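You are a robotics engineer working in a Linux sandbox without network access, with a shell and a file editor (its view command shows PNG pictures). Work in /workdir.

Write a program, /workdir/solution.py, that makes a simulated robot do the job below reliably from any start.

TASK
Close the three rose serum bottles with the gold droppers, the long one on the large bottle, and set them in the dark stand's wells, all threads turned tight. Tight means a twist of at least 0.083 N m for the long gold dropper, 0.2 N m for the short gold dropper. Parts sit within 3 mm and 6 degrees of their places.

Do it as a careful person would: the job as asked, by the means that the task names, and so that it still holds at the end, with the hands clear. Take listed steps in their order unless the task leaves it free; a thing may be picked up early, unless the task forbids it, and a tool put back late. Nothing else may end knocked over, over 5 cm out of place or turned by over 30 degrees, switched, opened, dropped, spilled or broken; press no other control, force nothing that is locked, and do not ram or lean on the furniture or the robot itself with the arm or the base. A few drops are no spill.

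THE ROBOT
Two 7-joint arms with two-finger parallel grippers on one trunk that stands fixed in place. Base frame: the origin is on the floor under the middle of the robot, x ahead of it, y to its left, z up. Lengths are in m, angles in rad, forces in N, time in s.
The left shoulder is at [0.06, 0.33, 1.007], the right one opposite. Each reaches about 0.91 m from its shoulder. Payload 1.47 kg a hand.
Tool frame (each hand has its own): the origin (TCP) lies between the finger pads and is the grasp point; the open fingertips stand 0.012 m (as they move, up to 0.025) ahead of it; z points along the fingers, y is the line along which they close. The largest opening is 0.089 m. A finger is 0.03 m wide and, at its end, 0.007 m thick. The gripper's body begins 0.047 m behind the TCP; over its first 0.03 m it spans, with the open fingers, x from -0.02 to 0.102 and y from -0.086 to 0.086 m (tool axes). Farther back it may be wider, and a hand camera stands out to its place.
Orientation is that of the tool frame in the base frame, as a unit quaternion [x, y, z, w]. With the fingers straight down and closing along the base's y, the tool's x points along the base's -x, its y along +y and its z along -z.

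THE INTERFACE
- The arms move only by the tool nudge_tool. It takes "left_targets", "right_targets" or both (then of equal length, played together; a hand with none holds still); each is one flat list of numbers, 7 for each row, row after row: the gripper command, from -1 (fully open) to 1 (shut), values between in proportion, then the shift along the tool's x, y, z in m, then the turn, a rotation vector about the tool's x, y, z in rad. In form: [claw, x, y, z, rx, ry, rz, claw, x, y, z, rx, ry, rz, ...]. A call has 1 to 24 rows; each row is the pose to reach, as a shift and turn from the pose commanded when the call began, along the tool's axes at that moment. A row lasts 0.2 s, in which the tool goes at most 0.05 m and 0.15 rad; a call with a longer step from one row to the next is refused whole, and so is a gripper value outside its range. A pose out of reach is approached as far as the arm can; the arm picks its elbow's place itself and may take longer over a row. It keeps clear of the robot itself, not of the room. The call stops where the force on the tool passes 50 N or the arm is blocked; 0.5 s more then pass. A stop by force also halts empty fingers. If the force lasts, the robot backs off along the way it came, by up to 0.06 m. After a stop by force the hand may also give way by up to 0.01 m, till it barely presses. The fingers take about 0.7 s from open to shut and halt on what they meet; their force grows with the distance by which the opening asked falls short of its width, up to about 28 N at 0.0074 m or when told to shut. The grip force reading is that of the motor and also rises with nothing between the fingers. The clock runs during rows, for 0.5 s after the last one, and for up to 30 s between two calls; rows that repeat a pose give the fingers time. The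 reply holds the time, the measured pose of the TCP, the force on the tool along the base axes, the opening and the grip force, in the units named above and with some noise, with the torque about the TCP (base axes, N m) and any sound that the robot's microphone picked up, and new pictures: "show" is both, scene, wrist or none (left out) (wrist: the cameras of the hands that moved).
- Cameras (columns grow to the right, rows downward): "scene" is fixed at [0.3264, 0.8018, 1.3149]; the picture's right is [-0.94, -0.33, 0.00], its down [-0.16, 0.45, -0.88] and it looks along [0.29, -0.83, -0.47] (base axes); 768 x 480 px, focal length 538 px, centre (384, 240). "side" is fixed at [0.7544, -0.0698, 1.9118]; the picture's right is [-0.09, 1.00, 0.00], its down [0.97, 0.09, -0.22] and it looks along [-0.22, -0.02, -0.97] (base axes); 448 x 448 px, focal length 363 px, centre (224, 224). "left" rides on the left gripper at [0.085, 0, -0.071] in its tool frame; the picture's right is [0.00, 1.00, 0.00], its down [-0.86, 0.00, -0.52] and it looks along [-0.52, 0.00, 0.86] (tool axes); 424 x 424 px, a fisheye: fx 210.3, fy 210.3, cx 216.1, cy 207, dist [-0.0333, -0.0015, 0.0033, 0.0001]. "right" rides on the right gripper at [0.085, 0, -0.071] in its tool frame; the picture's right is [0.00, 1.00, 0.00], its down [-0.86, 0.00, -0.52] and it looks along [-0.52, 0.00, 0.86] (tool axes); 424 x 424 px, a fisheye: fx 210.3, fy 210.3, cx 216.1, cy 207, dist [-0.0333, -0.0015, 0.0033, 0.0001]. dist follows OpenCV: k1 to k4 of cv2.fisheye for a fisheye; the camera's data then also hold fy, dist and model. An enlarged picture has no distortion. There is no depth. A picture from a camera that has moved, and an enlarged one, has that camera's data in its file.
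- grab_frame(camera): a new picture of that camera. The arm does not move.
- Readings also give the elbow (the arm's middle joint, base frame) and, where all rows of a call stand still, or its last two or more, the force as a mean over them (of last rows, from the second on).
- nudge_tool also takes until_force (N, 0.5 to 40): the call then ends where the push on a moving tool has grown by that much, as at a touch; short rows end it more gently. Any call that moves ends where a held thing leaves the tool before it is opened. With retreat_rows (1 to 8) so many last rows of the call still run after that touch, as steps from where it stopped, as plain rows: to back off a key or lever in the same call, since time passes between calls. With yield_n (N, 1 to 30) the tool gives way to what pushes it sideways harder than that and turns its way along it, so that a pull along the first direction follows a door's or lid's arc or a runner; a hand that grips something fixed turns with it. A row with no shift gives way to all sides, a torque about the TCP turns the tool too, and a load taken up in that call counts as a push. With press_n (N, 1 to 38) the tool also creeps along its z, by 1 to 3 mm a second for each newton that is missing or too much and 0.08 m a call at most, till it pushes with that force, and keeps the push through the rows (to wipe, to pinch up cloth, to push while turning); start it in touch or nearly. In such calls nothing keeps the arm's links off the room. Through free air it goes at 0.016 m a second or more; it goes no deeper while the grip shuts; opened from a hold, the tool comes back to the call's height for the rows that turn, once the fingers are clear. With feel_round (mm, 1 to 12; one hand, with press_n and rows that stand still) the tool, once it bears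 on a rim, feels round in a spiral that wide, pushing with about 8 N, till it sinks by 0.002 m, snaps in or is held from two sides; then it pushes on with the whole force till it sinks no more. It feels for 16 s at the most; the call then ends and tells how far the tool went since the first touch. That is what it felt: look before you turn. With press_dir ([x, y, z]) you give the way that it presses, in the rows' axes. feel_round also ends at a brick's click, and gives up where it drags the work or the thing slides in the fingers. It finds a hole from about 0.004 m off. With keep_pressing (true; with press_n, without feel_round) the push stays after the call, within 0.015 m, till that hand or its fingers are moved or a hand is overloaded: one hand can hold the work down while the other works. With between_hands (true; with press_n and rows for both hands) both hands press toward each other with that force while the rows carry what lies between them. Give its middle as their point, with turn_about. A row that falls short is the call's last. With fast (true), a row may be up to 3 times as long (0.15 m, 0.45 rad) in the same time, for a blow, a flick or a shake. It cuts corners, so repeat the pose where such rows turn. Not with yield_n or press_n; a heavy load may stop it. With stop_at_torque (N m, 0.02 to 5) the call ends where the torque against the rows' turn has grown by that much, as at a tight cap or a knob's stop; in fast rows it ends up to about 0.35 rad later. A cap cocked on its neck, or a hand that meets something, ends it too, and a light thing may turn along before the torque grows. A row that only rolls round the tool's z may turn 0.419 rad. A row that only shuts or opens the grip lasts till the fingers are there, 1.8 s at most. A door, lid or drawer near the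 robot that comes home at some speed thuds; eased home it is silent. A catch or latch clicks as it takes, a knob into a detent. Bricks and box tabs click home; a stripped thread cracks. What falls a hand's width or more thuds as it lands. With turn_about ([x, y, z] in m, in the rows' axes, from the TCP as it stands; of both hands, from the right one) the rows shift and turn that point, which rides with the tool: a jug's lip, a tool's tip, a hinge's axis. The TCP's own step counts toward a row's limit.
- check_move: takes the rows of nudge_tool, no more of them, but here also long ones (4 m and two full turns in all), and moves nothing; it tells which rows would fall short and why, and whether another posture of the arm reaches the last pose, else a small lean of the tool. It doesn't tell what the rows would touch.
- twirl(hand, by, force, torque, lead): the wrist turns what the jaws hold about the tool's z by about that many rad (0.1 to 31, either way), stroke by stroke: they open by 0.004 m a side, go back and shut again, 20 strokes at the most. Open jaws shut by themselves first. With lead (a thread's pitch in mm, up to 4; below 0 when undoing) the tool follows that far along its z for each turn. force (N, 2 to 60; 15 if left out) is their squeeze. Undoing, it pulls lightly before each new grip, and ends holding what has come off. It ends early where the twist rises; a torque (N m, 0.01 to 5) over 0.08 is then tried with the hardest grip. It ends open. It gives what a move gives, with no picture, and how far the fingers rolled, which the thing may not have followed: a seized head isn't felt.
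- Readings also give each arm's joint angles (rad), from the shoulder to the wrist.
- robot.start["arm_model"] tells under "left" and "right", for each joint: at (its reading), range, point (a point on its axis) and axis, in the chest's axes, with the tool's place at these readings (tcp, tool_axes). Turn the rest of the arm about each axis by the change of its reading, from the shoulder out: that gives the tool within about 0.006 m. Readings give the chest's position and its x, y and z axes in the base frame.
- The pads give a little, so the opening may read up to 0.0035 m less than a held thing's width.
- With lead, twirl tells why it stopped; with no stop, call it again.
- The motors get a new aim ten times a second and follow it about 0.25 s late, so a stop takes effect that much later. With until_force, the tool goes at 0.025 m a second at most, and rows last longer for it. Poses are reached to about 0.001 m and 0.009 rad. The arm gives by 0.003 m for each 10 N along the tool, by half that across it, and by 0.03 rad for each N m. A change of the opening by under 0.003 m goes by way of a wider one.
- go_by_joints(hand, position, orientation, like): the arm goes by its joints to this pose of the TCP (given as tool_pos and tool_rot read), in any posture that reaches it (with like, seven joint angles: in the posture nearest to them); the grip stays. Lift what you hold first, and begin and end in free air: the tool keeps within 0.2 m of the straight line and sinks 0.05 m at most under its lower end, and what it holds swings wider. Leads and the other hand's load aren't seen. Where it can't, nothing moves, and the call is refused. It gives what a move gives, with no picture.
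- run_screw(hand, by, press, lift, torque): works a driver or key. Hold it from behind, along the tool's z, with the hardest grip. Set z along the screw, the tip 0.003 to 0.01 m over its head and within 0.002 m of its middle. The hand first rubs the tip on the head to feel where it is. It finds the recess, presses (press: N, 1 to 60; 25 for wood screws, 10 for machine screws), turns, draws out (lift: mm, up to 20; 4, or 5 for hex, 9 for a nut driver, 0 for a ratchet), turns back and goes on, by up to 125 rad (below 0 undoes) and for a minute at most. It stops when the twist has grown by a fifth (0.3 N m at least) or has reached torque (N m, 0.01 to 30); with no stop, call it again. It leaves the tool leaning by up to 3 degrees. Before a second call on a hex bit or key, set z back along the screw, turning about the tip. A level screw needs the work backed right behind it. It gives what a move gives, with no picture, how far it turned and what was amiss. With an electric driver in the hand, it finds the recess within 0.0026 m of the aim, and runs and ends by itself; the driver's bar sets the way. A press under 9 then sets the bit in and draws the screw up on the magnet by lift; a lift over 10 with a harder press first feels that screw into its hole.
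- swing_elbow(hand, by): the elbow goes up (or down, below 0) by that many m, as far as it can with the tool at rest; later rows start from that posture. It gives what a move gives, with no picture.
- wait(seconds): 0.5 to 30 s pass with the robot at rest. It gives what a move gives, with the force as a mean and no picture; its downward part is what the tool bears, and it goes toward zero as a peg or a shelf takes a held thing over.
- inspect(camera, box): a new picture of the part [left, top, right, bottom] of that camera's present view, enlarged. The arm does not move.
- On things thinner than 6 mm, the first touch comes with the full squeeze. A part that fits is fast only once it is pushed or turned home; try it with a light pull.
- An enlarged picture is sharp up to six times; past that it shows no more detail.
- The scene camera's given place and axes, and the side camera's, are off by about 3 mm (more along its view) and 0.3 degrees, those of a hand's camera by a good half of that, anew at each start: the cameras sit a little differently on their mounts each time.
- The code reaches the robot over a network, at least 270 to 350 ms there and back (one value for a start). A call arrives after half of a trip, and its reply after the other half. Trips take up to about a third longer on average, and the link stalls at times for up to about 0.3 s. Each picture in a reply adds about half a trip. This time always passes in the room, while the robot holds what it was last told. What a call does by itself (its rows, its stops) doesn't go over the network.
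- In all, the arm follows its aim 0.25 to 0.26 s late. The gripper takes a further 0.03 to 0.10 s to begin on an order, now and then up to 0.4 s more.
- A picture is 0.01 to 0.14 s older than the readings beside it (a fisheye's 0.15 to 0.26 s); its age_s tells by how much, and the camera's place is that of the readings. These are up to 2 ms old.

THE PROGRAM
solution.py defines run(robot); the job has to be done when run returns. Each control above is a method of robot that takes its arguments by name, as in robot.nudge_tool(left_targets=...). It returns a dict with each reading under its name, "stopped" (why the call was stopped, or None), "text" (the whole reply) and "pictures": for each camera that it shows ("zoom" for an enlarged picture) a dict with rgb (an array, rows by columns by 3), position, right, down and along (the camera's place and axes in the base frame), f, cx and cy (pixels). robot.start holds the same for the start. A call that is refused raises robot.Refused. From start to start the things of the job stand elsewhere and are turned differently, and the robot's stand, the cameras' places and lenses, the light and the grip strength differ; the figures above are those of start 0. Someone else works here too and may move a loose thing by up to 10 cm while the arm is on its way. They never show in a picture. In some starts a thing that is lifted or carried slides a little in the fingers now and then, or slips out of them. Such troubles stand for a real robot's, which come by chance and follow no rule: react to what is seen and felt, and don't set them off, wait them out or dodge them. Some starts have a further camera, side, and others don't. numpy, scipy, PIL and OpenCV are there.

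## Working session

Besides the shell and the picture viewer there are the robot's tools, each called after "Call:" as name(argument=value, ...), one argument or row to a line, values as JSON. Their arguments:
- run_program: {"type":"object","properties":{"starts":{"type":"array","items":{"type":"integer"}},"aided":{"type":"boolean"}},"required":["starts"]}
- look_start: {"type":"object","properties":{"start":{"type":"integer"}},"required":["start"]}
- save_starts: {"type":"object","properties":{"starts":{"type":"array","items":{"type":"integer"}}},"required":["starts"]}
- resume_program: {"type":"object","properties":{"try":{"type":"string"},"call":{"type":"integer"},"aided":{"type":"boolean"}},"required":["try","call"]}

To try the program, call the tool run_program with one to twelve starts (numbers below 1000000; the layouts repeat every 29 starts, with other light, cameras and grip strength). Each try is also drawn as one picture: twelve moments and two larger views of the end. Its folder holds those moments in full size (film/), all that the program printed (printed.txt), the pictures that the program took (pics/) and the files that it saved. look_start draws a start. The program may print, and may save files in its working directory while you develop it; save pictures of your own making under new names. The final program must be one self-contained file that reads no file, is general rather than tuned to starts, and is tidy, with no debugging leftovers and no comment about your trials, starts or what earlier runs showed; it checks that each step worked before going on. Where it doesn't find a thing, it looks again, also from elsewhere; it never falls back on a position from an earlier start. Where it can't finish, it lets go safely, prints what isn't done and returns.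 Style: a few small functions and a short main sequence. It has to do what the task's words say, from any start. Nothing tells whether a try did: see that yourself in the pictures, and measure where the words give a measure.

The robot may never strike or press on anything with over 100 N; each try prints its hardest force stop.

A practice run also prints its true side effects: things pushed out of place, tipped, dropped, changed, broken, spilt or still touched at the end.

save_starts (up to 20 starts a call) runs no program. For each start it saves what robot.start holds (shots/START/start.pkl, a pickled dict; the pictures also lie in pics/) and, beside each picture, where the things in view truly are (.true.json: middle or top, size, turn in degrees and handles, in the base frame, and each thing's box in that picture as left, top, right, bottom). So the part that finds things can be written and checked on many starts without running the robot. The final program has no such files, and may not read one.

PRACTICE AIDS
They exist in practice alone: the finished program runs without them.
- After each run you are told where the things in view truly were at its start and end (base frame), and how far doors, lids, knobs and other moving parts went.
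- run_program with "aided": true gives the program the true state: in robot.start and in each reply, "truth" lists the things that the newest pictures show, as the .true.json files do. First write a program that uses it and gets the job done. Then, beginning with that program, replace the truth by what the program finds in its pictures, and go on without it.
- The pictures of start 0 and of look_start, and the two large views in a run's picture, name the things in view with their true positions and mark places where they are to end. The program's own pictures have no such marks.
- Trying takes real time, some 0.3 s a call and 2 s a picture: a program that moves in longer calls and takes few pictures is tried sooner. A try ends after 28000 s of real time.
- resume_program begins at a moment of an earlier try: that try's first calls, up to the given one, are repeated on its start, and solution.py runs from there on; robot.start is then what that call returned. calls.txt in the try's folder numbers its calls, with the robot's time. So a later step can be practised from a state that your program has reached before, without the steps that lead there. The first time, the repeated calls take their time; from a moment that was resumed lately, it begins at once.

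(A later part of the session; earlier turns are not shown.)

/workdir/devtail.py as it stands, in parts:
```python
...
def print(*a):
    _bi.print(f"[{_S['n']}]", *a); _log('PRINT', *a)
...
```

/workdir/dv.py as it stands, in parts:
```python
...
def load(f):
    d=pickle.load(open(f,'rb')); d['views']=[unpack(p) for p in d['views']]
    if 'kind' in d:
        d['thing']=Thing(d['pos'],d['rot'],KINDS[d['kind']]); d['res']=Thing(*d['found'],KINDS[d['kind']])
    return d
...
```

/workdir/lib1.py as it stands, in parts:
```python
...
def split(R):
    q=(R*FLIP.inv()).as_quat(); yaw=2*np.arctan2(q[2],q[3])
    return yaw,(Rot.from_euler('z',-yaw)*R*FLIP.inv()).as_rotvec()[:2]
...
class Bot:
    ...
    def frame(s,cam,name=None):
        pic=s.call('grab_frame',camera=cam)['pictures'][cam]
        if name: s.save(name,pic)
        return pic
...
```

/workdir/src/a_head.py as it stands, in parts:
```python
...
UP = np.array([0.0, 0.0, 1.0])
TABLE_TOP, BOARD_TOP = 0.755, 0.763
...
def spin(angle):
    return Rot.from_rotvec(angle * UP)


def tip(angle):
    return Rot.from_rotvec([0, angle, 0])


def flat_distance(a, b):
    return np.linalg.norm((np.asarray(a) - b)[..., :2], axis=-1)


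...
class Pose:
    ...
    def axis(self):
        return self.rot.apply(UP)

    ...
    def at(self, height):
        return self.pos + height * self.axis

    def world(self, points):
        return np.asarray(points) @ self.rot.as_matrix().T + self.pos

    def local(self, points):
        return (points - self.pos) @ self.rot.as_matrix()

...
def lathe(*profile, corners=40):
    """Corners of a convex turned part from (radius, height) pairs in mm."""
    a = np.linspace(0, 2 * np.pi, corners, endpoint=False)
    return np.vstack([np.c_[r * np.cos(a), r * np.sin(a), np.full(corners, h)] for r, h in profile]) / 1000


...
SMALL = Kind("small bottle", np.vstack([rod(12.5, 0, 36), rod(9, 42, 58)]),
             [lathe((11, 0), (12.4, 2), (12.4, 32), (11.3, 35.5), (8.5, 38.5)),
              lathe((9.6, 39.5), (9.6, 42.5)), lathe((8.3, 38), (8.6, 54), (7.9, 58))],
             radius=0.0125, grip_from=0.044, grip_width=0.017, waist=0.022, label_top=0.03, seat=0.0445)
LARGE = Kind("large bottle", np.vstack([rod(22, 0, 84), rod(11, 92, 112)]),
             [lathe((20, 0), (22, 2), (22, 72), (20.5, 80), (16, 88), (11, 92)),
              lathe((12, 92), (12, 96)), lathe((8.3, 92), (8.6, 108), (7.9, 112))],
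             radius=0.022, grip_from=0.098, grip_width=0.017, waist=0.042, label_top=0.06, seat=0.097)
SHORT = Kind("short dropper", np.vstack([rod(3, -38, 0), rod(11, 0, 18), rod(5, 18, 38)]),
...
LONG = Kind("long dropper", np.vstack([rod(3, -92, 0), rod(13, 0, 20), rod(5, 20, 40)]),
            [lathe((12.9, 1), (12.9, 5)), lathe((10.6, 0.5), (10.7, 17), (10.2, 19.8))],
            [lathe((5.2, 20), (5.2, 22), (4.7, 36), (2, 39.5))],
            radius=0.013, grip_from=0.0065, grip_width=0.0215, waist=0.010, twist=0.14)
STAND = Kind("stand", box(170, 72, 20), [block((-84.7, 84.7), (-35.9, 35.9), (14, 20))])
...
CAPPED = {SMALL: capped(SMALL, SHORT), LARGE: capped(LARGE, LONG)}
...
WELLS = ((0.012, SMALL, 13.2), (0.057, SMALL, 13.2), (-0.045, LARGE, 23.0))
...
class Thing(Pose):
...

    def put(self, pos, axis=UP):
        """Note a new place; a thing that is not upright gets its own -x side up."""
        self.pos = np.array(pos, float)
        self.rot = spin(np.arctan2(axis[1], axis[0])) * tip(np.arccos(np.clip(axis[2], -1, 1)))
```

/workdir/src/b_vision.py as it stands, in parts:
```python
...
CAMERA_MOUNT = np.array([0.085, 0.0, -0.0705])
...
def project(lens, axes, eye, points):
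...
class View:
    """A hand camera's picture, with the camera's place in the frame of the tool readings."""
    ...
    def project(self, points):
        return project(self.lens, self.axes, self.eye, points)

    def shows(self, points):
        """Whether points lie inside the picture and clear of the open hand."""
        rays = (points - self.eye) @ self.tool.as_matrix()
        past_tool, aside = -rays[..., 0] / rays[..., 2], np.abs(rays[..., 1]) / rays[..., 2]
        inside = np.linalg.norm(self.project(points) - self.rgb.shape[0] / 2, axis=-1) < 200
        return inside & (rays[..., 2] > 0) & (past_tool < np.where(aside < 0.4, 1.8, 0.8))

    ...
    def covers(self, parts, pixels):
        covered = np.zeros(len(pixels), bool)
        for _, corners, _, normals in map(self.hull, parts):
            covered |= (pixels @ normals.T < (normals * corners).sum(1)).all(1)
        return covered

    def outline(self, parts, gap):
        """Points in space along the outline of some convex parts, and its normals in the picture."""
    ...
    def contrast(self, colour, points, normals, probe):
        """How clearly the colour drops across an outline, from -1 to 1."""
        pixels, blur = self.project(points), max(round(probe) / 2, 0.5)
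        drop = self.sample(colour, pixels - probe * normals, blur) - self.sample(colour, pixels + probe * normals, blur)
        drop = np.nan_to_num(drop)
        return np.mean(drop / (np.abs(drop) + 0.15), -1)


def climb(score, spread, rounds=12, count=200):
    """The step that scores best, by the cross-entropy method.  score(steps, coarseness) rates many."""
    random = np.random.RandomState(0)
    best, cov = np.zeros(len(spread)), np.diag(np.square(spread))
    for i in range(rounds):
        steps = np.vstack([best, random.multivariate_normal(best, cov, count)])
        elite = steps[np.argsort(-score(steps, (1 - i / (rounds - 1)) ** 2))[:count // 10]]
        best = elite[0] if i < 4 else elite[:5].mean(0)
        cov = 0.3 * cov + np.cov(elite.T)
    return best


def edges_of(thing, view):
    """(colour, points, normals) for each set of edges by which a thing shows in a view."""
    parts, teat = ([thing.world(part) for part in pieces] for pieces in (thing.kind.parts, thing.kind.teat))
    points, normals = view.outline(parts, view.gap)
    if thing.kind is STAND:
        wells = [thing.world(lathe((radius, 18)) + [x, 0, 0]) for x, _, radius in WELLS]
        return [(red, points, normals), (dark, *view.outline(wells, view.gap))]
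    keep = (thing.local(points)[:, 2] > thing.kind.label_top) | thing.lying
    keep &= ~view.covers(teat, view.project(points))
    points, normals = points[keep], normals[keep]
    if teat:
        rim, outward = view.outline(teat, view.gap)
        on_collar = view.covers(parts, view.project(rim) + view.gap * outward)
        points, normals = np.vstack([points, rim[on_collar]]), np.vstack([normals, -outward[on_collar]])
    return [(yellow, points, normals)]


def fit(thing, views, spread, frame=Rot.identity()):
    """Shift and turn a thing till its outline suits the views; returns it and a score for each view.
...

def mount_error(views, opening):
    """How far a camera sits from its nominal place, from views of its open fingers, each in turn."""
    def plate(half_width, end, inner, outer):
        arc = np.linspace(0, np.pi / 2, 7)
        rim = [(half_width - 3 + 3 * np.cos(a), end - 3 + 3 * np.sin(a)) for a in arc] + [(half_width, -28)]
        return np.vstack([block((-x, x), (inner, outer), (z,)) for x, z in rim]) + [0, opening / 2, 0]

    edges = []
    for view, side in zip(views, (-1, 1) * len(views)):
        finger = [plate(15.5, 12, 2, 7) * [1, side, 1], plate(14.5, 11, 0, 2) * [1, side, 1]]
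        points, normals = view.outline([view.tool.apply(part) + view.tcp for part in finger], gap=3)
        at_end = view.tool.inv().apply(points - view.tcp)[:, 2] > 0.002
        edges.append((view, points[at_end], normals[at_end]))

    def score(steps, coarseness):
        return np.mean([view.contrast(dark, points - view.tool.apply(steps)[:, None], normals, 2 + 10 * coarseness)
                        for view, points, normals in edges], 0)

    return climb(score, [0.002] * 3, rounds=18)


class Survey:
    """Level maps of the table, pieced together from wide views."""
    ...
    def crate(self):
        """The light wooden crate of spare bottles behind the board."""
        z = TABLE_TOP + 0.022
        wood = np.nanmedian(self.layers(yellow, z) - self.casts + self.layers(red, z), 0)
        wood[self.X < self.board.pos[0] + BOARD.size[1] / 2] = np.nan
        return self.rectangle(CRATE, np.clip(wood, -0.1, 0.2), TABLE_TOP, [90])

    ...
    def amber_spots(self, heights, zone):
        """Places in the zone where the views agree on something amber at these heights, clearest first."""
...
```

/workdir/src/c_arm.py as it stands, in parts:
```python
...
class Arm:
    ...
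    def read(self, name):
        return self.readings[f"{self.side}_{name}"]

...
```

```bash
cd /workdir; for s in 1 4; do grep -E 'FIT|!!|twirl|press_n|END|Error' runs/009_start$s/log.txt | sed -E 's/ q \[[^]]*\]//; s/, /,/g' | cut -c1-220; done
```

```text
   FIT SMALL [ 0.5311 -0.0245  0.7642] moved [0.1 0.5 1.2] tilt 0.0 sc [0.48 0.57] err [0.1 0.5 1.2] true [0.531,-0.025,0.792] tilt 0 yaw 133.0 d050_004
   FIT SMALL [ 0.5306 -0.0283  0.767 ] moved [-10.3   6.   -9.2] tilt 2.3 sc [0.38] err [-9.4  5.1 -8. ] true [0.541,-0.034,0.804] tilt 1 yaw 133.0 d060_005
   FIT SMALL [ 0.5412 -0.0342  0.7644] moved [-0.3  0.2  0.2] tilt 0.0 sc [0.56 0.5 ] err [0.2 0.8 1.4] true [0.541,-0.035,0.792] tilt 0 yaw 133.0 d068_006
   FIT SMALL [ 0.5413 -0.0338  0.7647] moved [0.1 0.4 0.3] tilt 0.0 sc [0.54 0.46] err [0.3 0.2 1.7] true [0.541,-0.034,0.792] tilt 0 yaw 133.0 d081_007
   FIT SHORT [ 0.664  -0.1866  0.8667] moved [-0.5 -0.7 -0.3] tilt 0.0 sc [0.55 0.54] err [ 0.   0.4 -0.3] true [0.664,-0.187,0.857] tilt 0 yaw -87.0 d085_008
   FIT SHORT [ 0.5391 -0.0345  0.9325] moved [-1.5 -0.9 -2.2] tilt 1.4 sc [0.52] err [-1.7 -0.4 -2.5] true [0.541,-0.034,0.925] tilt 0 yaw -117.0 d092_009
   FIT SHORT [ 0.5411 -0.0343  0.8127] moved [-0.3 -0.5 -0.5] tilt 0.0 sc [0.33 0.39] err [ 0.1 -0.3 -0.3] true [0.541,-0.034,0.803] tilt 0 yaw -117.0 d102_010
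109 t=303.4 twirl r 0 {'by': 6.283185307179586,'torque': 0.26} p [0.5407,-0.0345,0.8373] F [0.7,-0.2,0.0] T [0.03,0.01,0.0] w 0.0329 ez 1.2406 ['fingers rolled: 6.283','strokes: 4']
110 t=327.1 twirl r 0 {'by': 6.283185307179586,'torque': 0.26} p [0.5406,-0.0346,0.8363] F [-0.2,0.1,-0.2] T [0.02,0.02,0.02] w 0.0329 ez 1.2422 ['fingers rolled: 2.862','strokes: 4','stopped: the twist at the wrist rose
   FIT SHORT [ 0.5409 -0.034   0.8073] moved [-0.4 -0.2 -1.9] tilt 0.0 sc [0.41 0.34] err [-0.1 -0.   0.3] true [0.541,-0.034,0.797] tilt 0 yaw 63.0 d115_011
   FIT SMALL [ 0.6085 -0.0345  0.7632] moved [-0.5  0.5  0.2] tilt 0.0 sc [0.51 0.49] err [-0.5  0.5  0.2] true [0.609,-0.035,0.792] tilt 0 yaw 13.0 d125_012
   FIT SMALL [0.5416 0.038  0.7809] moved [ 4.7  2.8 -5.2] tilt 17.4 sc [0.35] err [-2.7 -1.5 -6.4] true [0.537,0.035,0.815] tilt 1 yaw -91.0 d134_013
   FIT SMALL [0.537  0.0351 0.7632] moved [ 0.2 -0.8 -0.1] tilt 0.0 sc [0.54 0.47] err [-0.   0.1  0.2] true [0.537,0.035,0.792] tilt 0 yaw -92.0 d143_014
   FIT SMALL [0.5371 0.0354 0.7648] moved [0.1 0.3 1.6] tilt 0.0 sc [0.46 0.57] err [0.1 0.4 1.8] true [0.537,0.035,0.792] tilt 0 yaw -92.0 d154_015
   FIT SHORT [ 0.6589 -0.0911  0.8664] moved [-0.6 -1.  -0.6] tilt 0.0 sc [0.54 0.52] err [-0.1 -0.1 -0.6] true [0.659,-0.091,0.857] tilt 0 yaw -87.0 d158_016
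   FIT SHORT [0.5367 0.0358 0.9131] moved [-0.6 -0.4 -1.3] tilt 1.2 sc [0.48] err [-1.1 -0.2 -1.9] true [0.538,0.036,0.905] tilt 0 yaw -131.0 d167_017
   FIT SHORT [0.5378 0.035  0.8123] moved [ 0.7 -0.4 -1. ] tilt 0.0 sc [0.34 0.36] err [-0.2 -0.  -0.7] true [0.538,0.035,0.803] tilt 1 yaw -131.0 d179_018
186 t=539.9 twirl r 0 {'by': 6.283185307179586,'torque': 0.26} p [0.5374,0.0353,0.8389] F [0.8,0.3,-0.2] T [0.03,-0.02,0.02] w 0.0325 ez 1.2227 ['fingers rolled: 6.283','strokes: 4']
187 t=555.4 twirl r 0 {'by': 6.283185307179586,'torque': 0.26} p [0.5369,0.0351,0.8374] F [-0.6,-0.2,-0.5] T [0.02,0.0,-0.02] w 0.0325 ez 1.2253 ['fingers rolled: 2.356','strokes: 3','stopped: the twist at the wrist rose
   FIT SHORT [0.5376 0.0355 0.8087] moved [ 0.6  0.2 -0.6] tilt 0.0 sc [0.43 0.34] err [0.6 0.5 1.7] true [0.537,0.035,0.797] tilt 0 yaw 52.0 d192_019
   FIT LARGE [0.6645 0.3221 0.7647] moved [0.5 0.1 1.7] tilt 0.0 sc [0.48 0.47] err [0.5 0.1 1.7] true [0.664,0.322,0.819] tilt 0 yaw -57.0 d202_020
   FIT LARGE [ 0.5473 -0.1069  0.8544] moved [-5.7  5.7 -0.7] tilt 4.7 sc [0.36] err [-2.5  1.9  1.2] true [0.553,-0.112,0.909] tilt 0 yaw -102.0 d211_021
   FIT LARGE [ 0.5552 -0.1116  0.7646] moved [ 0.4  1.2 -0.1] tilt 0.0 sc [0.43 0.53] err [0.2 0.4 1.6] true [0.555,-0.112,0.819] tilt 0 yaw -102.0 d222_022
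   FIT LARGE [ 0.5545 -0.1107  0.7634] moved [-0.7  0.8 -1.2] tilt 0.0 sc [0.46 0.52] err [-0.5  0.3  0.4] true [0.555,-0.111,0.819] tilt 0 yaw -102.0 d235_023
   FIT LONG [ 0.6616 -0.1388  0.8673] moved [-0.4 -0.8  0.3] tilt 0.0 sc [0.59 0.59] err [-0.4  0.2  0.3] true [0.662,-0.139,0.831] tilt 0 yaw -87.0 d239_024
   FIT LONG [ 0.5521 -0.111   0.9764] moved [-1.2 -0.7 -3.2] tilt 4.6 sc [0.5] err [ 1.5  0.6 -3.5] true [0.553,-0.11,0.944] tilt 1 yaw -72.0 d249_025
   FIT LONG [ 0.5548 -0.1111  0.8667] moved [ 0.3 -0.4  2.3] tilt 0.0 sc [0.43 0.42] err [-0.2 -0.1 -0.3] true [0.555,-0.111,0.831] tilt 0 yaw -72.0 d264_026
269 t=781.2 twirl r 0 {'by': 6.283185307179586,'torque': 0.14} p [0.5548,-0.111,0.8945] F [-0.4,0.2,-0.2] T [-0.02,-0.01,-0.01] w 0.036 ez 1.2692 ['fingers rolled: 6.283','strokes: 4']
270 t=805.4 twirl r 0 {'by': 6.283185307179586,'torque': 0.14} p [0.5554,-0.1111,0.8934] F [-0.9,-0.5,-0.2] T [0.0,-0.01,0.0] w 0.036 ez 1.2696 ['fingers rolled: 2.862','strokes: 4','stopped: the twist at the wrist rose 
   FIT LONG [ 0.5549 -0.1109  0.8622] moved [ 0.4 -0.2  1.8] tilt 0.0 sc [0.35 0.37] err [-0.1  0.1  0.2] true [0.555,-0.111,0.826] tilt 0 yaw 111.0 d275_027
   FIT STAND [0.6535 0.0858 0.7636] moved [-0.1 -0.6  1.9] tilt 0.0 sc [0.46 0.46] err [-0.5  0.8  0.6] true [0.654,0.085,0.773] tilt 0 yaw -42.0 d285_028
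   FIT CSMALL [ 0.541  -0.0342  0.7634] moved [-0.3 -0.4 -1.2] tilt 0.0 sc [0.53 0.55] err [0.  0.8 0.4] true [0.541,-0.035,0.792] tilt 0 yaw 133.0 d289_029
   FIT CSMALL [0.6614 0.077  0.7905] moved [-0.2  0.1 -2.1] tilt 0.2 sc [0.49] err [-0.7  0.  -2.5] true [0.662,0.077,0.822] tilt 1 yaw 148.0 d298_030
   FIT CSMALL [0.6636 0.0777 0.7707] moved [ 0.2 -0.3  0.2] tilt 0.0 sc [0.55 0.54] err [0.6 0.7 0.7] true [0.663,0.077,0.799] tilt 0 yaw 148.0 d308_031
   FIT STAND [0.6529 0.0856 0.7635] moved [-0.5 -0.3 -0.1] tilt 0.0 sc [0.33 0.35] err [-1.1  0.6  0.5] true [0.654,0.085,0.773] tilt 0 yaw -42.0 d312_032
   FIT CSMALL [0.5377 0.035  0.7633] moved [ 0.6 -0.4 -1.5] tilt 0.0 sc [0.48 0.54] err [ 0.7 -0.   0.3] true [0.537,0.035,0.792] tilt 0 yaw -93.0 d316_033
   FIT CSMALL [0.6924 0.0519 0.8413] moved [-2.4  4.2 -2.5] tilt 2.9 sc [0.49] err [-1.9  2.6 -1.7] true [0.695,0.048,0.872] tilt 0 yaw -123.0 d326_034
   FIT CSMALL [0.6958 0.0473 0.7715] moved [0.  0.9 1.3] tilt 0.0 sc [0.48 0.48] err [-0.2  0.3  1.5] true [0.696,0.047,0.799] tilt 0 yaw -123.0 d335_035
   FIT STAND [0.6508 0.0882 0.7619] moved [-2.1  2.6 -1.7] tilt 0.0 sc [0.19 0.27] err [-3.2  3.2 -1.1] true [0.654,0.085,0.773] tilt 0 yaw -42.0 d339_036
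!! fill_next_well the stand is not where it was
END cpu 72.407350342
   FIT SMALL [0.6388 0.1623 0.7638] moved [-0.2  0.3  0.8] tilt 0.0 sc [0.46 0.49] err [-0.2  0.3  0.8] true [0.639,0.162,0.792] tilt 0 yaw 120.0 d050_004
   FIT SMALL [0.5005 0.1229 0.7674] moved [ 2.8 -1.6 -6.6] tilt 14.1 sc [0.36] err [-3.7  2.3 -6.4] true [0.498,0.124,0.802] tilt 0 yaw 105.0 d058_005
   FIT SMALL [0.4953 0.1254 0.763 ] moved [-0.1 -0.6 -0.6] tilt 0.0 sc [0.45 0.55] err [ 0.3 -0.6 -0. ] true [0.495,0.126,0.792] tilt 0 yaw 105.0 d069_006
   FIT SMALL [0.4958 0.1258 0.7646] moved [0.5 0.4 1.6] tilt 0.0 sc [0.53 0.5 ] err [0.8 0.8 1.6] true [0.495,0.125,0.792] tilt 0 yaw 105.0 d081_007
   FIT SHORT [ 0.5911 -0.2682  0.8665] moved [-0.4 -2.2 -0.5] tilt 0.0 sc [0.55 0.53] err [ 0.1 -0.2 -0.5] true [0.591,-0.268,0.857] tilt 0 yaw -93.0 d085_008
   FIT SHORT [0.4959 0.1256 0.9526] moved [-0.3 -0.3 -1.1] tilt 0.3 sc [0.52] err [-0.1 -0.4 -1.4] true [0.496,0.126,0.944] tilt 0 yaw -108.0 d091_009
   FIT SHORT [0.4951 0.1261 0.8116] moved [-0.6  0.3 -1.5] tilt 0.0 sc [0.31 0.31] err [ 0.1  0.1 -1.4] true [0.495,0.126,0.803] tilt 0 yaw -108.0 d104_010
108 t=308.0 twirl r 0 {'by': 6.283185307179586,'torque': 0.26} p [0.4949,0.126,0.8378] F [-0.3,0.3,0.3] T [0.02,-0.02,0.01] w 0.0324 ez 1.1922 ['fingers rolled: 6.283','strokes: 4']
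109 t=331.5 twirl r 0 {'by': 6.283185307179586,'torque': 0.26} p [0.4943,0.1259,0.8364] F [0.3,-0.1,-0.3] T [0.01,0.0,-0.03] w 0.0324 ez 1.1971 ['fingers rolled: 3.037','strokes: 4','stopped: the twist at the wrist rose 
   FIT SHORT [0.4953 0.126  0.8075] moved [-0.5  0.2 -1.6] tilt 0.0 sc [0.42 0.3 ] err [ 0.3 -0.   0.5] true [0.495,0.126,0.797] tilt 0 yaw 75.0 d114_011
   FIT SMALL [0.6102 0.2477 0.7639] moved [ 0.2 -0.3  0.9] tilt 0.0 sc [0.46 0.48] err [ 0.2 -0.3  0.9] true [0.61,0.248,0.792] tilt 0 yaw 65.0 d124_012
   FIT SMALL [0.4974 0.1957 0.7661] moved [-2.7  0.7 -7.6] tilt 7.4 sc [0.37] err [-6.2  1.7 -7.2] true [0.5,0.195,0.802] tilt 0 yaw 65.0 d133_013
   FIT SMALL [0.5    0.197  0.7632] moved [-0.2  0.6 -0.7] tilt 0.0 sc [0.55 0.48] err [-0.  -0.   0.2] true [0.5,0.197,0.792] tilt 0 yaw 65.0 d144_014
   FIT SMALL [0.5003 0.1975 0.7646] moved [0.3 0.5 1.4] tilt 0.0 sc [0.55 0.51] err [0.3 0.5 1.6] true [0.5,0.197,0.792] tilt 0 yaw 65.0 d157_015
   FIT SHORT [ 0.5953 -0.172   0.8664] moved [-1.2 -2.  -0.6] tilt 0.0 sc [0.54 0.51] err [ 0.3 -0.  -0.6] true [0.595,-0.172,0.857] tilt 0 yaw -93.0 d161_016
   FIT SHORT [0.4993 0.198  0.911 ] moved [-0.4 -0.4 -0.8] tilt 0.5 sc [0.51] err [-0.6  0.1 -1. ] true [0.5,0.198,0.902] tilt 0 yaw -123.0 d170_017
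   FIT SHORT [0.4997 0.1973 0.8108] moved [-0.6 -0.3 -2.4] tilt 0.0 sc [0.32 0.27] err [-0.3  0.3 -2.2] true [0.5,0.197,0.803] tilt 1 yaw -123.0 d185_018
190 t=552.2 twirl r 0 {'by': 6.283185307179586,'torque': 0.26} p [0.5001,0.197,0.8364] F [-0.5,0.5,0.0] T [-0.03,0.01,-0.01] w 0.0323 ez 1.1352 ['fingers rolled: 6.283','strokes: 4']
191 t=575.5 twirl r 0 {'by': 6.283185307179586,'torque': 0.26} p [0.4992,0.197,0.8349] F [-0.3,-0.1,0.2] T [-0.01,0.02,-0.01] w 0.0323 ez 1.1368 ['fingers rolled: 2.862','strokes: 4','stopped: the twist at the wrist rose
   FIT SHORT [0.499  0.1976 0.809 ] moved [-1.3  0.1 -0.2] tilt 0.0 sc [0.29 0.37] err [0.  0.6 2. ] true [0.499,0.197,0.797] tilt 0 yaw 54.0 d196_019
   FIT LARGE [0.497  0.0321 0.7645] moved [0.  0.1 1.5] tilt 0.0 sc [0.55 0.4 ] err [0.  0.1 1.5] true [0.497,0.032,0.819] tilt 0 yaw -95.0 d214_020
   FIT LONG [ 0.5933 -0.22    0.8666] moved [-0.7 -2.  -0.4] tilt 0.0 sc [0.59 0.56] err [ 0.3 -0.  -0.4] true [0.593,-0.22,0.831] tilt 0 yaw -93.0 d219_021
   FIT LONG [0.4965 0.0308 0.9787] moved [-0.5 -0.5 -1.4] tilt 4.8 sc [0.52] err [ 1.7  1.8 -2.2] true [0.497,0.031,0.945] tilt 0 yaw -62.0 d226_022
   FIT LONG [0.4968 0.0324 0.866 ] moved [-0.2  0.3  0.4] tilt 0.0 sc [0.37 0.35] err [-0.2  0.4 -1. ] true [0.497,0.032,0.831] tilt 0 yaw -62.0 d239_023
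245 t=735.6 twirl r 0 {'by': 6.283185307179586,'torque': 0.14} p [0.4971,0.0317,0.8939] F [1.2,0.0,-0.3] T [-0.01,0.02,0.0] w 0.0359 ez 1.2501 ['fingers rolled: 6.283','strokes: 4']
246 t=758.3 twirl r 0 {'by': 6.283185307179586,'torque': 0.14} p [0.4967,0.0317,0.8925] F [-0.6,0.3,-0.4] T [0.01,-0.04,0.02] w 0.0368 ez 1.2484 ['fingers rolled: 2.862','strokes: 4','stopped: the twist at the wrist rose
   FIT LONG [0.4963 0.0319 0.8617] moved [-0.8 -0.2  0.2] tilt 0.0 sc [0.35 0.39] err [ 0.3 -0.1 -0.3] true [0.496,0.032,0.826] tilt 0 yaw 116.0 d251_024
   FIT STAND [ 0.5853 -0.0354  0.7623] moved [0.7 0.3 0.4] tilt 0.0 sc [0.44 0.37] err [ 0.3  0.6 -0.7] true [0.585,-0.036,0.773] tilt 0 yaw 73.0 d261_025
   FIT CSMALL [0.4953 0.1255 0.7612] moved [-0.4 -0.3 -3.3] tilt 0.0 sc [0.51 0.53] err [-0.7 -0.5 -1.8] true [0.496,0.126,0.792] tilt 0 yaw 104.0 d266_026
   FIT CSMALL [ 0.5878 -0.0228  0.83  ] moved [-1.5  0.9 -1.4] tilt 0.8 sc [0.41] err [-1.6  1.4 -3. ] true [0.589,-0.024,0.862] tilt 1 yaw 104.0 d273_027
   FIT CSMALL [ 0.5891 -0.0242  0.7693] moved [ 0.1 -0.   1.2] tilt 0.0 sc [0.52 0.54] err [ 0.1 -0.2 -0.7] true [0.589,-0.024,0.799] tilt 0 yaw 104.0 d284_028
   FIT STAND [ 0.5852 -0.0351  0.7622] moved [-0.   0.3 -0.1] tilt 0.0 sc [0.35 0.27] err [ 0.2  0.9 -0.8] true [0.585,-0.036,0.773] tilt 0 yaw 73.0 d290_029
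   FIT CSMALL [0.4992 0.1965 0.7622] moved [-1.1 -1.  -2.4] tilt 0.0 sc [0.48 0.51] err [ 0.2 -0.5 -0.8] true [0.499,0.197,0.792] tilt 0 yaw 58.0 d296_030
   FIT CSMALL [0.6014 0.0212 0.7883] moved [-0.9  3.4 -1.9] tilt 0.8 sc [0.47] err [-0.5  1.8 -2.7] true [0.602,0.019,0.82] tilt 0 yaw -2.0 d306_031
   FIT CSMALL [0.6016 0.0191 0.7695] moved [0.1 0.1 0.4] tilt 0.0 sc [0.55 0.52] err [ 0.6  0.1 -0.5] true [0.601,0.019,0.799] tilt 0 yaw -2.0 d316_032
   FIT STAND [ 0.5862 -0.0351  0.763 ] moved [ 1.  -0.   0.8] tilt 0.0 sc [0.27 0.23] err [1.2 0.9 0. ] true [0.585,-0.036,0.773] tilt 0 yaw 73.0 d322_033
!! fill_next_well the stand is not where it was
END cpu 58.110318971
```

```bash
cd /workdir && for r in 008_start1 008_start4 009_start1 009_start4; do echo $r; ls -l --time-style=full-iso runs/$r | awk '{print $7,$9}' | sort | sed -n '2p;3p;$p' ; done; ls -l --time-style=full-iso runs/009_start1/d* | awk '{print substr($7,1,8),$9}' | sed 's/runs.009_start1.//' | paste - - - | head -20; nproc; ps aux --sort=-%cpu | head -5
```

```text
008_start1
00:00:00.000000000 calls.txt
00:00:00.000000000 film.png
20:23:00.318376254 film
008_start4
00:00:00.000000000 calls.txt
00:00:00.000000000 film.png
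20:23:33.966377414 film
009_start1
00:00:00.000000000 calls.txt
00:00:00.000000000 film.png
21:04:19.026461681 film
009_start4
00:00:00.000000000 calls.txt
00:00:00.000000000 film.png
20:59:34.570451878 film
20:38:57 d009_001_mount.pkl	20:39:11 d017_002_mount.pkl	20:39:54 d042_003_wide.pkl
20:40:44 d050_004_fit.pkl	20:41:02 d060_005_fit.pkl	20:41:17 d068_006_fit.pkl
20:41:58 d081_007_fit.pkl	20:42:13 d085_008_fit.pkl	20:42:38 d092_009_fit.pkl
20:43:18 d102_010_fit.pkl	20:45:06 d115_011_fit.pkl	20:45:42 d125_012_fit.pkl
20:46:02 d134_013_fit.pkl	20:46:17 d143_014_fit.pkl	20:46:48 d154_015_fit.pkl
20:47:00 d158_016_fit.pkl	20:47:24 d167_017_fit.pkl	20:48:05 d179_018_fit.pkl
20:49:52 d192_019_fit.pkl	20:50:46 d202_020_fit.pkl	20:51:25 d211_021_fit.pkl
20:52:00 d222_022_fit.pkl	20:52:55 d235_023_fit.pkl	20:53:16 d239_024_fit.pkl
20:53:53 d249_025_fit.pkl	20:54:57 d264_026_fit.pkl	20:56:48 d275_027_fit.pkl
20:57:27 d285_028_fit.pkl	20:57:50 d289_029_fit.pkl	20:58:19 d298_030_fit.pkl
20:58:49 d308_031_fit.pkl	20:58:59 d312_032_fit.pkl	20:59:19 d316_033_fit.pkl
20:59:57 d326_034_fit.pkl	21:00:30 d335_035_fit.pkl	21:00:42 d339_036_fit.pkl
2
USER       PID %CPU %MEM    VSZ   RSS TTY      STAT START   TIME COMMAND
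root         1  0.4  0.3  67384 13060 ?        S<Ll 19:07   0:30 /process_api --firecracker-init --addr 0.0.0.0:2024 --max-ws-buffer-size 32768 --block-local-connections --log-vsock-port 5002 --control-vsock-port 5001 --listen-vsock-port 2024 --tcp-readiness-only --auth-required
root      2442  0.0  0.0      0     0 ?        I    21:04   0:00 [kdamond.0]
root        11  0.0  0.0      0     0 ?        I    19:07   0:01 [kworker/0:1-events]
```

View /workdir/runs/009_start1/film.png

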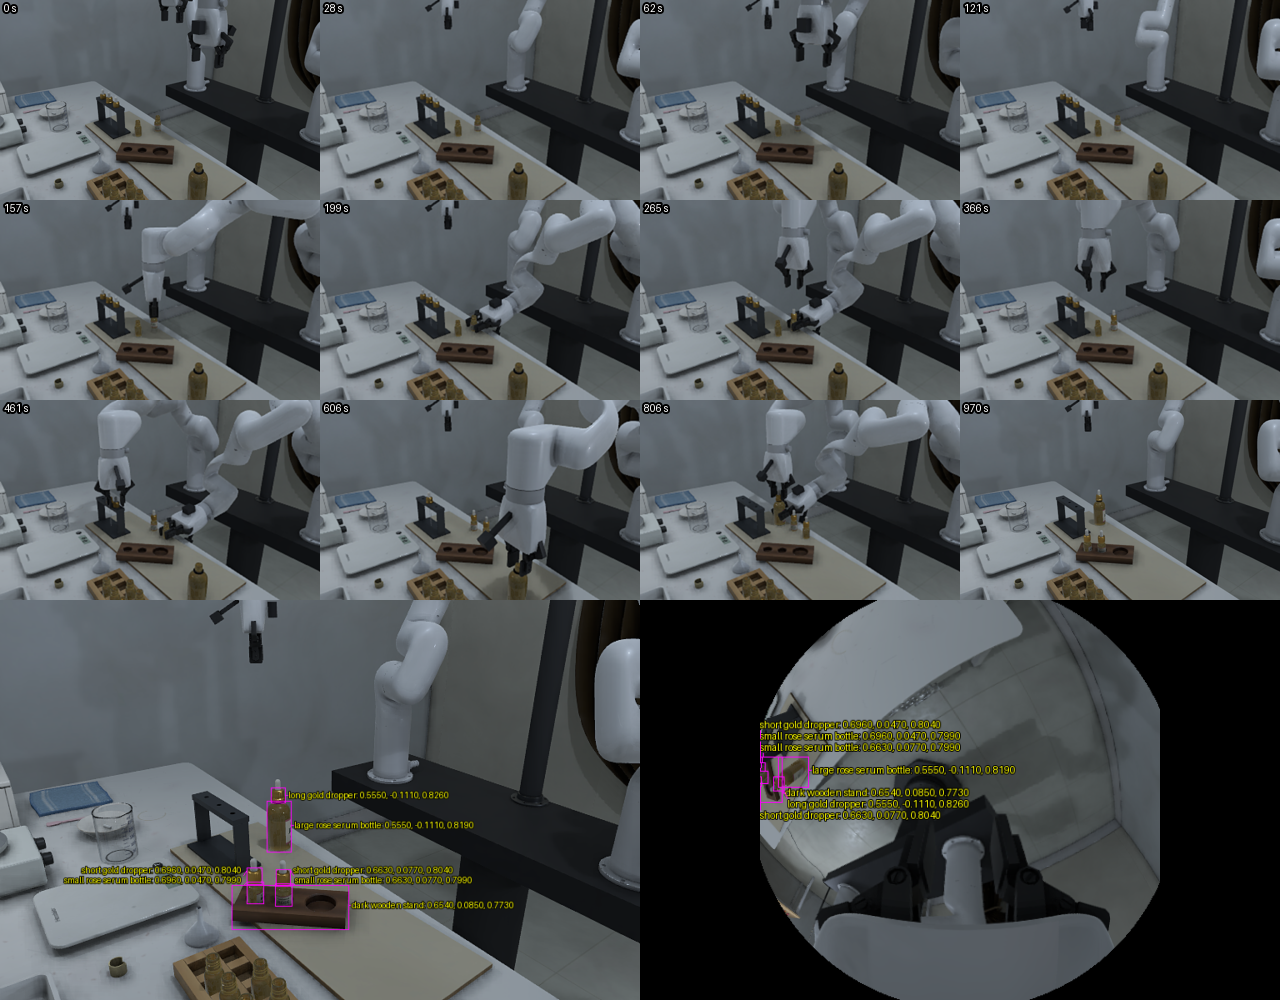

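```bash
cd /workdir && cat >> dv.py <<'E'
E
cat > sv.py <<'E'
from dv import *
def old(s):
    def ld(f,m=None):
        p,d=pickle.load(open(f,'rb'))
        h=min(('left','right'),key=lambda h:np.linalg.norm(p['position']-d[h+'_tool_pos']))
        return View(p,np.array(d[h+'_tool_pos']),CAMERA_MOUNT+(m[h] if m else 0)),d['truth']
    m={h:mount_error([ld(f'runs/006_start{s}/fin_{h}89_{k}.pkl')[0] for k in(0,2)],0.0888) for h in ('left','right')}
    L=[ld(f,m) for f in sorted(glob.glob(f'runs/006_start{s}/ov_*.pkl'))]
    T={(t['name'],tuple(t['centre'])):t for _,tt in L for t in (tt['things'] if isinstance(tt,dict) else tt) if 'centre' in t}
    return dict(views=[v for v,_ in L],truth=list(T.values()))
def near(T,p):
    t=min((t for t in T),key=lambda t:np.linalg.norm(np.array(t['centre'][:2])-p[:2])); return t['name'][:10],int(1000*np.linalg.norm(np.array(t['centre'][:2])-p[:2]))
E
cat > t.py <<'E'
from sv import *
for name,d in [(f,load(f)) for f in glob.glob('runs/009*/d*wide.pkl')]+[(s,old(s)) for s in (0,8,15,23)]:
    S=Survey(d['views']); c=S.crate(); zone=S.X<c.pos[0]-.05; t0=time.time()
    sp=S.amber_spots((.792,.802,.812),zone)[:8]
    print(name,time.time()-t0)
    for p in sp:
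        o=''
        for k in (SMALL,LARGE):
            th=Thing(p+BOARD_TOP*UP,kind=k); vs=[v for v in S.views if v.shows(th.at(k.top))]
            if len(vs)<2: continue
            r,sc=fit(th,vs,[.008,.008,.003,0,0,0]); o+=f' {k.name[0]} {sc.mean():.2f} {np.median(sc):.2f} n{len(vs)} z{r.pos[2]:.3f} {near(d["truth"],r.pos)}'
        print('  ',p[:2],o)
    print(time.time()-t0)
E
python t.py
```

```text
runs/009_start1/d042_003_wide.pkl 1.7034311294555664
   [ 0.53  -0.026]  s 0.50 0.55 n8 z0.762 ('small rose', 1) l 0.06 0.06 n6 z0.757 ('small rose', 17)
   [ 0.61  -0.032]  s 0.47 0.51 n9 z0.762 ('small rose', 0) l 0.09 0.09 n7 z0.764 ('small rose', 28)
   [0.672 0.33 ]  s 0.22 0.21 n5 z0.771 ('large rose', 17) l 0.54 0.54 n4 z0.762 ('large rose', 1)
3.7635416984558105
runs/009_start4/d042_003_wide.pkl 1.9114387035369873
   [0.486 0.034]  s 0.28 0.30 n6 z0.784 ('large rose', 14) l 0.50 0.51 n6 z0.762 ('large rose', 0)
   [0.638 0.166]  s 0.48 0.51 n7 z0.762 ('small rose', 0) l 0.12 0.14 n7 z0.750 ('small rose', 83)
   [0.608 0.248]  s 0.50 0.55 n7 z0.761 ('small rose', 1) l 0.17 0.19 n7 z0.722 ('small rose', 10)
3.649655342102051
0 1.6323151588439941
   [0.578 0.004]  s 0.26 0.25 n5 z0.785 ('large rose', 14) l 0.50 0.50 n4 z0.762 ('large rose', 1)
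   [0.592 0.196]  s 0.35 0.38 n5 z0.740 ('small rose', 1) l 0.07 0.08 n5 z0.770 ('small rose', 28)
   [0.546 0.22 ]  s 0.52 0.53 n5 z0.751 ('small rose', 0) l 0.09 0.05 n5 z0.761 ('small rose', 20)
3.2351911067962646
8 1.5767877101898193
   [0.556 0.32 ]  s 0.31 0.35 n5 z0.790 ('large rose', 12) l 0.49 0.52 n5 z0.761 ('large rose', 0)
   [ 0.618 -0.064]  s 0.40 0.42 n5 z0.761 ('small rose', 0) l 0.16 0.17 n5 z0.727 ('small rose', 12)
2.9776904582977295
15 1.5983343124389648
   [0.684 0.066]  s 0.27 0.28 n6 z0.785 ('large rose', 13) l 0.46 0.46 n4 z0.763 ('large rose', 1)
   [0.618 0.206]  s 0.43 0.46 n5 z0.763 ('small rose', 1) l 0.17 0.16 n5 z0.720 ('small rose', 9)
   [0.772 0.178]  s 0.40 0.39 n3 z0.737 ('small rose', 3) l 0.23 0.34 n3 z0.753 ('empty spar', 21)
   [ 0.75 -0.32]  s 0.41 0.41 n2 z0.785 ('short gold', 37) l 0.28 0.28 n2 z0.769 ('short gold', 2)
   [ 0.766 -0.308]  s 0.41 0.41 n2 z0.785 ('short gold', 36) l 0.25 0.25 n2 z0.731 ('short gold', 41)
3.9681615829467773
23 1.5316662788391113
   [0.638 0.338]  s 0.55 0.57 n4 z0.761 ('small rose', 0) l 0.24 0.24 n4 z0.722 ('small rose', 10)
   [0.548 0.348]  s 0.30 0.35 n5 z0.788 ('large rose', 12) l 0.54 0.55 n4 z0.760 ('large rose', 0)
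2.6536731719970703
```

```bash
cd /workdir && python - <<'E'
s=open('src/a_head.py').read()
s=s.replace("seat=0.097","seat=0.099")
s=s.replace('''    def put(self, pos''','''    def shape(self):
        return [self.world(part) for part in self.kind.parts]

    def put(self, pos''')
open('src/a_head.py','w').write(s)
s=open('src/b_vision.py').read()
s=s.replace("steps = np.vstack([best, random.multivariate_normal(best, cov, count)])","steps = np.clip(np.vstack([best, random.multivariate_normal(best, cov, count)]), -3 * spread, 3 * spread)")
s=s.replace("climb(score, [0.002] * 3, rounds=18)","climb(score, np.full(3, 0.002), rounds=18)")
a=s.index("def edges_of("); b=s.index("def mount_error(")
s=s[:a]+'''def edges_of(thing, view, others=()):
    """(colour, points, normals) for each set of edges by which a thing shows in a view."""
    shape, teat = thing.shape(), [thing.world(part) for part in thing.kind.teat]
    points, normals = view.outline(shape, view.gap)
    if thing.kind is STAND:
        wells = [thing.world(lathe((radius, 18)) + [x, 0, 0]) for x, _, radius in WELLS]
        sets = [(red, points, normals), (dark, *view.outline(wells, view.gap))]
    else:
        keep = (thing.local(points)[:, 2] > thing.kind.label_top) | thing.lying
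        keep &= ~view.covers(teat, view.project(points))
        points, normals = points[keep], normals[keep]
        if teat:
            rim, outward = view.outline(teat, view.gap)
            on_collar = view.covers(shape, view.project(rim) + view.gap * outward)
            points, normals = np.vstack([points, rim[on_collar]]), np.vstack([normals, -outward[on_collar]])
        sets = [(yellow, points, normals)]
    hiding = [part for other in others if flat_distance(other.pos, thing.pos) < 0.2 for part in other.shape()]
    for i, (colour, points, normals) in enumerate(sets):
        pixels = view.project(points)
        seen = ~view.covers(hiding, pixels) & ((pixels > 0) & (pixels < len(view.rgb))).all(1)
        if seen.sum() > 8:
            sets[i] = colour, points[seen], normals[seen]
    return sets


def fit(thing, views, spread, others=(), frame=Rot.identity()):
    """Shift and turn a thing till its outline suits the views; returns it and a score for each view.

    spread tells how far to search: three shifts and three turns, along the axes of frame."""
    spread = np.array(spread, float)
    for wide in (1.0, 0.2):
        edges = [edges_of(thing, view, others) for view in views]
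        pivot = thing.at(thing.kind.waist)

        def scores(steps, coarseness):
            turns = Rot.from_rotvec(frame.apply(steps[:, 3:])).as_matrix().transpose(0, 2, 1)
            pivots = (pivot + frame.apply(steps[:, :3]))[:, None]
            slack = 3 * spread[:3].max() * wide * coarseness
            return np.array([np.mean([view.contrast(colour, (points - pivot) @ turns + pivots, normals,
                                                    view.sharpness + slack * view.lens["f"])
                                      for colour, points, normals in sets], 0)
                             for view, sets in zip(views, edges)])

        step = climb(lambda *args: scores(*args).mean(0), spread * wide)
        turn = Rot.from_rotvec(frame.apply(step[3:]))
        thing = replace(thing, pos=pivot + frame.apply(step[:3]) + turn.apply(thing.pos - pivot), rot=turn * thing.rot)
    return thing, scores(step[None], 0)[:, 0]


'''+s[b:]
s+='''
    def rated(self, guesses, spread, others):
        """The guesses fitted to the views that show them, the best first, without hopeless ones."""
        found = []
        for guess in guesses:
            views = [view for view in self.views if view.shows(guess.at(guess.kind.waist))]
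            if len(views) > 1:
                thing, scores = fit(guess, views, spread, others, guess.rot)
                found.append((np.mean(scores), thing))
        return [thing for score, thing in sorted(found, key=lambda pair: -pair[0]) if score > 0.15]
'''
open('src/b_vision.py','w').write(s)
E
cat > t.py <<'E'
from sv import *
import sys
for f in sorted(glob.glob('runs/009_*/d*fit.pkl')):
    d=load(f)
    if len(d['views'])<2: continue
    k=d['kind']; r=d['res']
    if k=='STAND':
        others=[Thing(np.r_[t['centre'][:2],t['foot_top_z'][0]],kind=CAPPED[SMALL if 'small' in t['name'] else LARGE]) for t in d['truth'] if 'rose' in t['name']]
        q,sc=fit(d['thing'],d['views'],d['spread'],others); print(f[5:22],k,sc.round(2),q.pos); continue
    alts={'SMALL':'SMALL CSMALL','CSMALL':'SMALL CSMALL','LARGE':'LARGE CLARGE','SHORT':'SHORT LONG','LONG':'SHORT LONG'}[k].split()
    p=r.pos
    if k in('SHORT','LONG') and abs(r.pos[0]-max(t['centre'][0] for t in d['truth'] if 'gold' in t['name']))>.03:
        alts=['SMALL','CSMALL'] if k=='SHORT' else ['LARGE','CLARGE']; p=np.r_[r.pos[:2],.763]; k+=f'on{r.pos[2]:.3f}'
    o=''
    for a in alts:
        q,sc=fit(Thing(p,kind=KINDS[a]),d['views'],[.004,.004,.003,0,0,0]); o+=f' {a} {sc.round(2)} dz {1000*(q.pos-p)[2]:.1f}'
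    print(f[5:22],k,o)
E
python t.py | cut -c1-130 | awk 'NR%2==0 || /STAND/'
```

```text
009_start1/d068_0 SMALL  SMALL [0.56 0.5 ] dz -0.0 CSMALL [0.23 0.28] dz -7.1
009_start1/d085_0 SHORT  SHORT [0.55 0.54] dz -0.0 LONG [0.28 0.29] dz -2.9
009_start1/d115_0 SHORTon0.807  SMALL [0.23 0.07] dz -8.8 CSMALL [0.53 0.44] dz -1.0
009_start1/d143_0 SMALL  SMALL [0.54 0.47] dz 0.0 CSMALL [0.25 0.27] dz -8.0
009_start1/d158_0 SHORT  SHORT [0.54 0.52] dz -0.0 LONG [0.28 0.29] dz -2.9
009_start1/d192_0 SHORTon0.809  SMALL [0.2  0.07] dz -6.9 CSMALL [0.56 0.45] dz 0.5
009_start1/d222_0 LARGE  LARGE [0.43 0.53] dz -0.0 CLARGE [0.11 0.15] dz -10.1
009_start1/d239_0 LONG  SHORT [0.32 0.29] dz 4.0 LONG [0.59 0.59] dz -0.0
009_start1/d275_0 LONG  SHORT [0.28 0.29] dz 3.7 LONG [0.36 0.37] dz -0.0
009_start1/d285_0 STAND [0.46 0.46] [0.6535 0.0858 0.7637]
009_start1/d289_0 CSMALL  SMALL [0.04 0.16] dz -10.6 CSMALL [0.53 0.55] dz -0.0
009_start1/d312_0 STAND [0.4  0.42] [0.653  0.0855 0.7634]
009_start1/d335_0 CSMALL  SMALL [0.28 0.07] dz -6.6 CSMALL [0.48 0.48] dz 0.0
009_start1/d339_0 STAND [0.31 0.3 ] [0.6536 0.0848 0.7633]
009_start4/d050_0 SMALL  SMALL [0.46 0.49] dz -0.0 CSMALL [0.22 0.24] dz -7.9
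009_start4/d081_0 SMALL  SMALL [0.53 0.5 ] dz 0.0 CSMALL [0.33 0.28] dz -9.1
009_start4/d104_0 SHORTon0.812  SMALL [0.15 0.09] dz -10.7 CSMALL [0.46 0.46] dz 3.6
009_start4/d124_0 SMALL  SMALL [0.46 0.48] dz -0.0 CSMALL [0.25 0.24] dz -9.5
009_start4/d157_0 SMALL  SMALL [0.54 0.51] dz 0.0 CSMALL [0.32 0.3 ] dz -9.2
009_start4/d185_0 SHORTon0.811  SMALL [0.14 0.14] dz -9.5 CSMALL [0.46 0.43] dz 4.4
009_start4/d214_0 LARGE  LARGE [0.54 0.4 ] dz -0.0 CLARGE [0.2  0.13] dz -10.6
009_start4/d239_0 LONG  SHORT [0.23 0.25] dz 3.2 LONG [0.37 0.35] dz -0.0
009_start4/d261_0 STAND [0.44 0.37] [ 0.5853 -0.0354  0.7623]
009_start4/d284_0 CSMALL  SMALL [0.19 0.08] dz -4.8 CSMALL [0.52 0.54] dz 0.0
009_start4/d290_0 STAND [0.4  0.33] [ 0.5851 -0.0352  0.7621]
009_start4/d296_0 CSMALL  SMALL [0.14 0.08] dz -8.6 CSMALL [0.48 0.51] dz -0.0
009_start4/d322_0 STAND [0.35 0.29] [ 0.5864 -0.0339  0.7655]
```

```bash
cd /workdir && cat > t.py <<'E'
from sv import *
ims=[]
for s in (8,23):
    d=old(s); S=Survey(d['views']); c=S.crate(); zone=S.X<c.pos[0]-.035; t0=time.time()
    print([(t['name'],t['centre'],t['tilt']) for t in d['truth'] if 'rose' in t['name']])
    sp=S.amber_spots((.769,.776,.783),zone)[:6]
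    for p in sp:
        G=[]
        for h in np.radians(range(0,360,45)):
            th=Thing(np.zeros(3),spin(h)*tip(1.35),SMALL); th.pos=p+.776*UP-th.axis*.03; G.append(th)
        R=[]
        for g in G:
            vs=[v for v in S.views if v.shows(g.at(.022))]
            if len(vs)>1: R.append(fit(g,vs,[.005,.007,.007,.15,.12,0],(),g.rot))
        R.sort(key=lambda r:-r[1].mean())
        print(s,p[:2],near(d['truth'],p),[(r.at(.029).round(3).tolist(),r.axis.round(2).tolist(),round(float(sc.mean()),2)) for r,sc in R[:2]])
    print(time.time()-t0)
E
python t.py
```

```text
[('large rose serum bottle', [0.563, 0.323, 0.819], 0), ('small rose serum bottle', [0.618, -0.063, 0.792], 0), ('small rose serum bottle', [0.785, 0.222, 0.776], 67)]
8 [ 0.618 -0.066] ('small rose', 2) [([0.631, -0.071, 0.781], [-0.67, 0.45, 0.59], 0.23), ([0.617, -0.077, 0.779], [0.14, 0.79, 0.6], 0.22)]
8 [0.558 0.322] ('large rose', 5) [([0.56, 0.331, 0.797], [-0.01, 0.96, 0.27], 0.24), ([0.558, 0.334, 0.789], [-0.13, -0.97, -0.2], 0.23)]
6.804497957229614
[('large rose serum bottle', [0.546, 0.327, 0.819], 0), ('small rose serum bottle', [0.694, 0.283, 0.779], 59), ('small rose serum bottle', [0.641, 0.342, 0.792], 0)]
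23 [0.684 0.28 ] ('small rose', 10) [([0.694, 0.283, 0.777], [0.82, -0.04, 0.57], 0.39), ([0.693, 0.283, 0.777], [0.82, -0.12, 0.56], 0.38)]
23 [0.644 0.35 ] ('small rose', 8) [([0.642, 0.341, 0.799], [-0.33, -0.75, 0.57], 0.33), ([0.642, 0.342, 0.798], [-0.35, -0.73, 0.59], 0.32)]
23 [0.534 0.338] ('large rose', 16) [([0.544, 0.367, 0.79], [-0.05, -0.82, 0.57], 0.2), ([0.541, 0.35, 0.795], [0.16, 0.99, -0.02], 0.18)]
23 [0.538 0.372] ('large rose', 45) [([0.541, 0.353, 0.801], [-0.1, -0.84, 0.53], 0.23), ([0.542, 0.353, 0.8], [-0.12, -0.82, 0.56], 0.23)]
11.637270212173462
```

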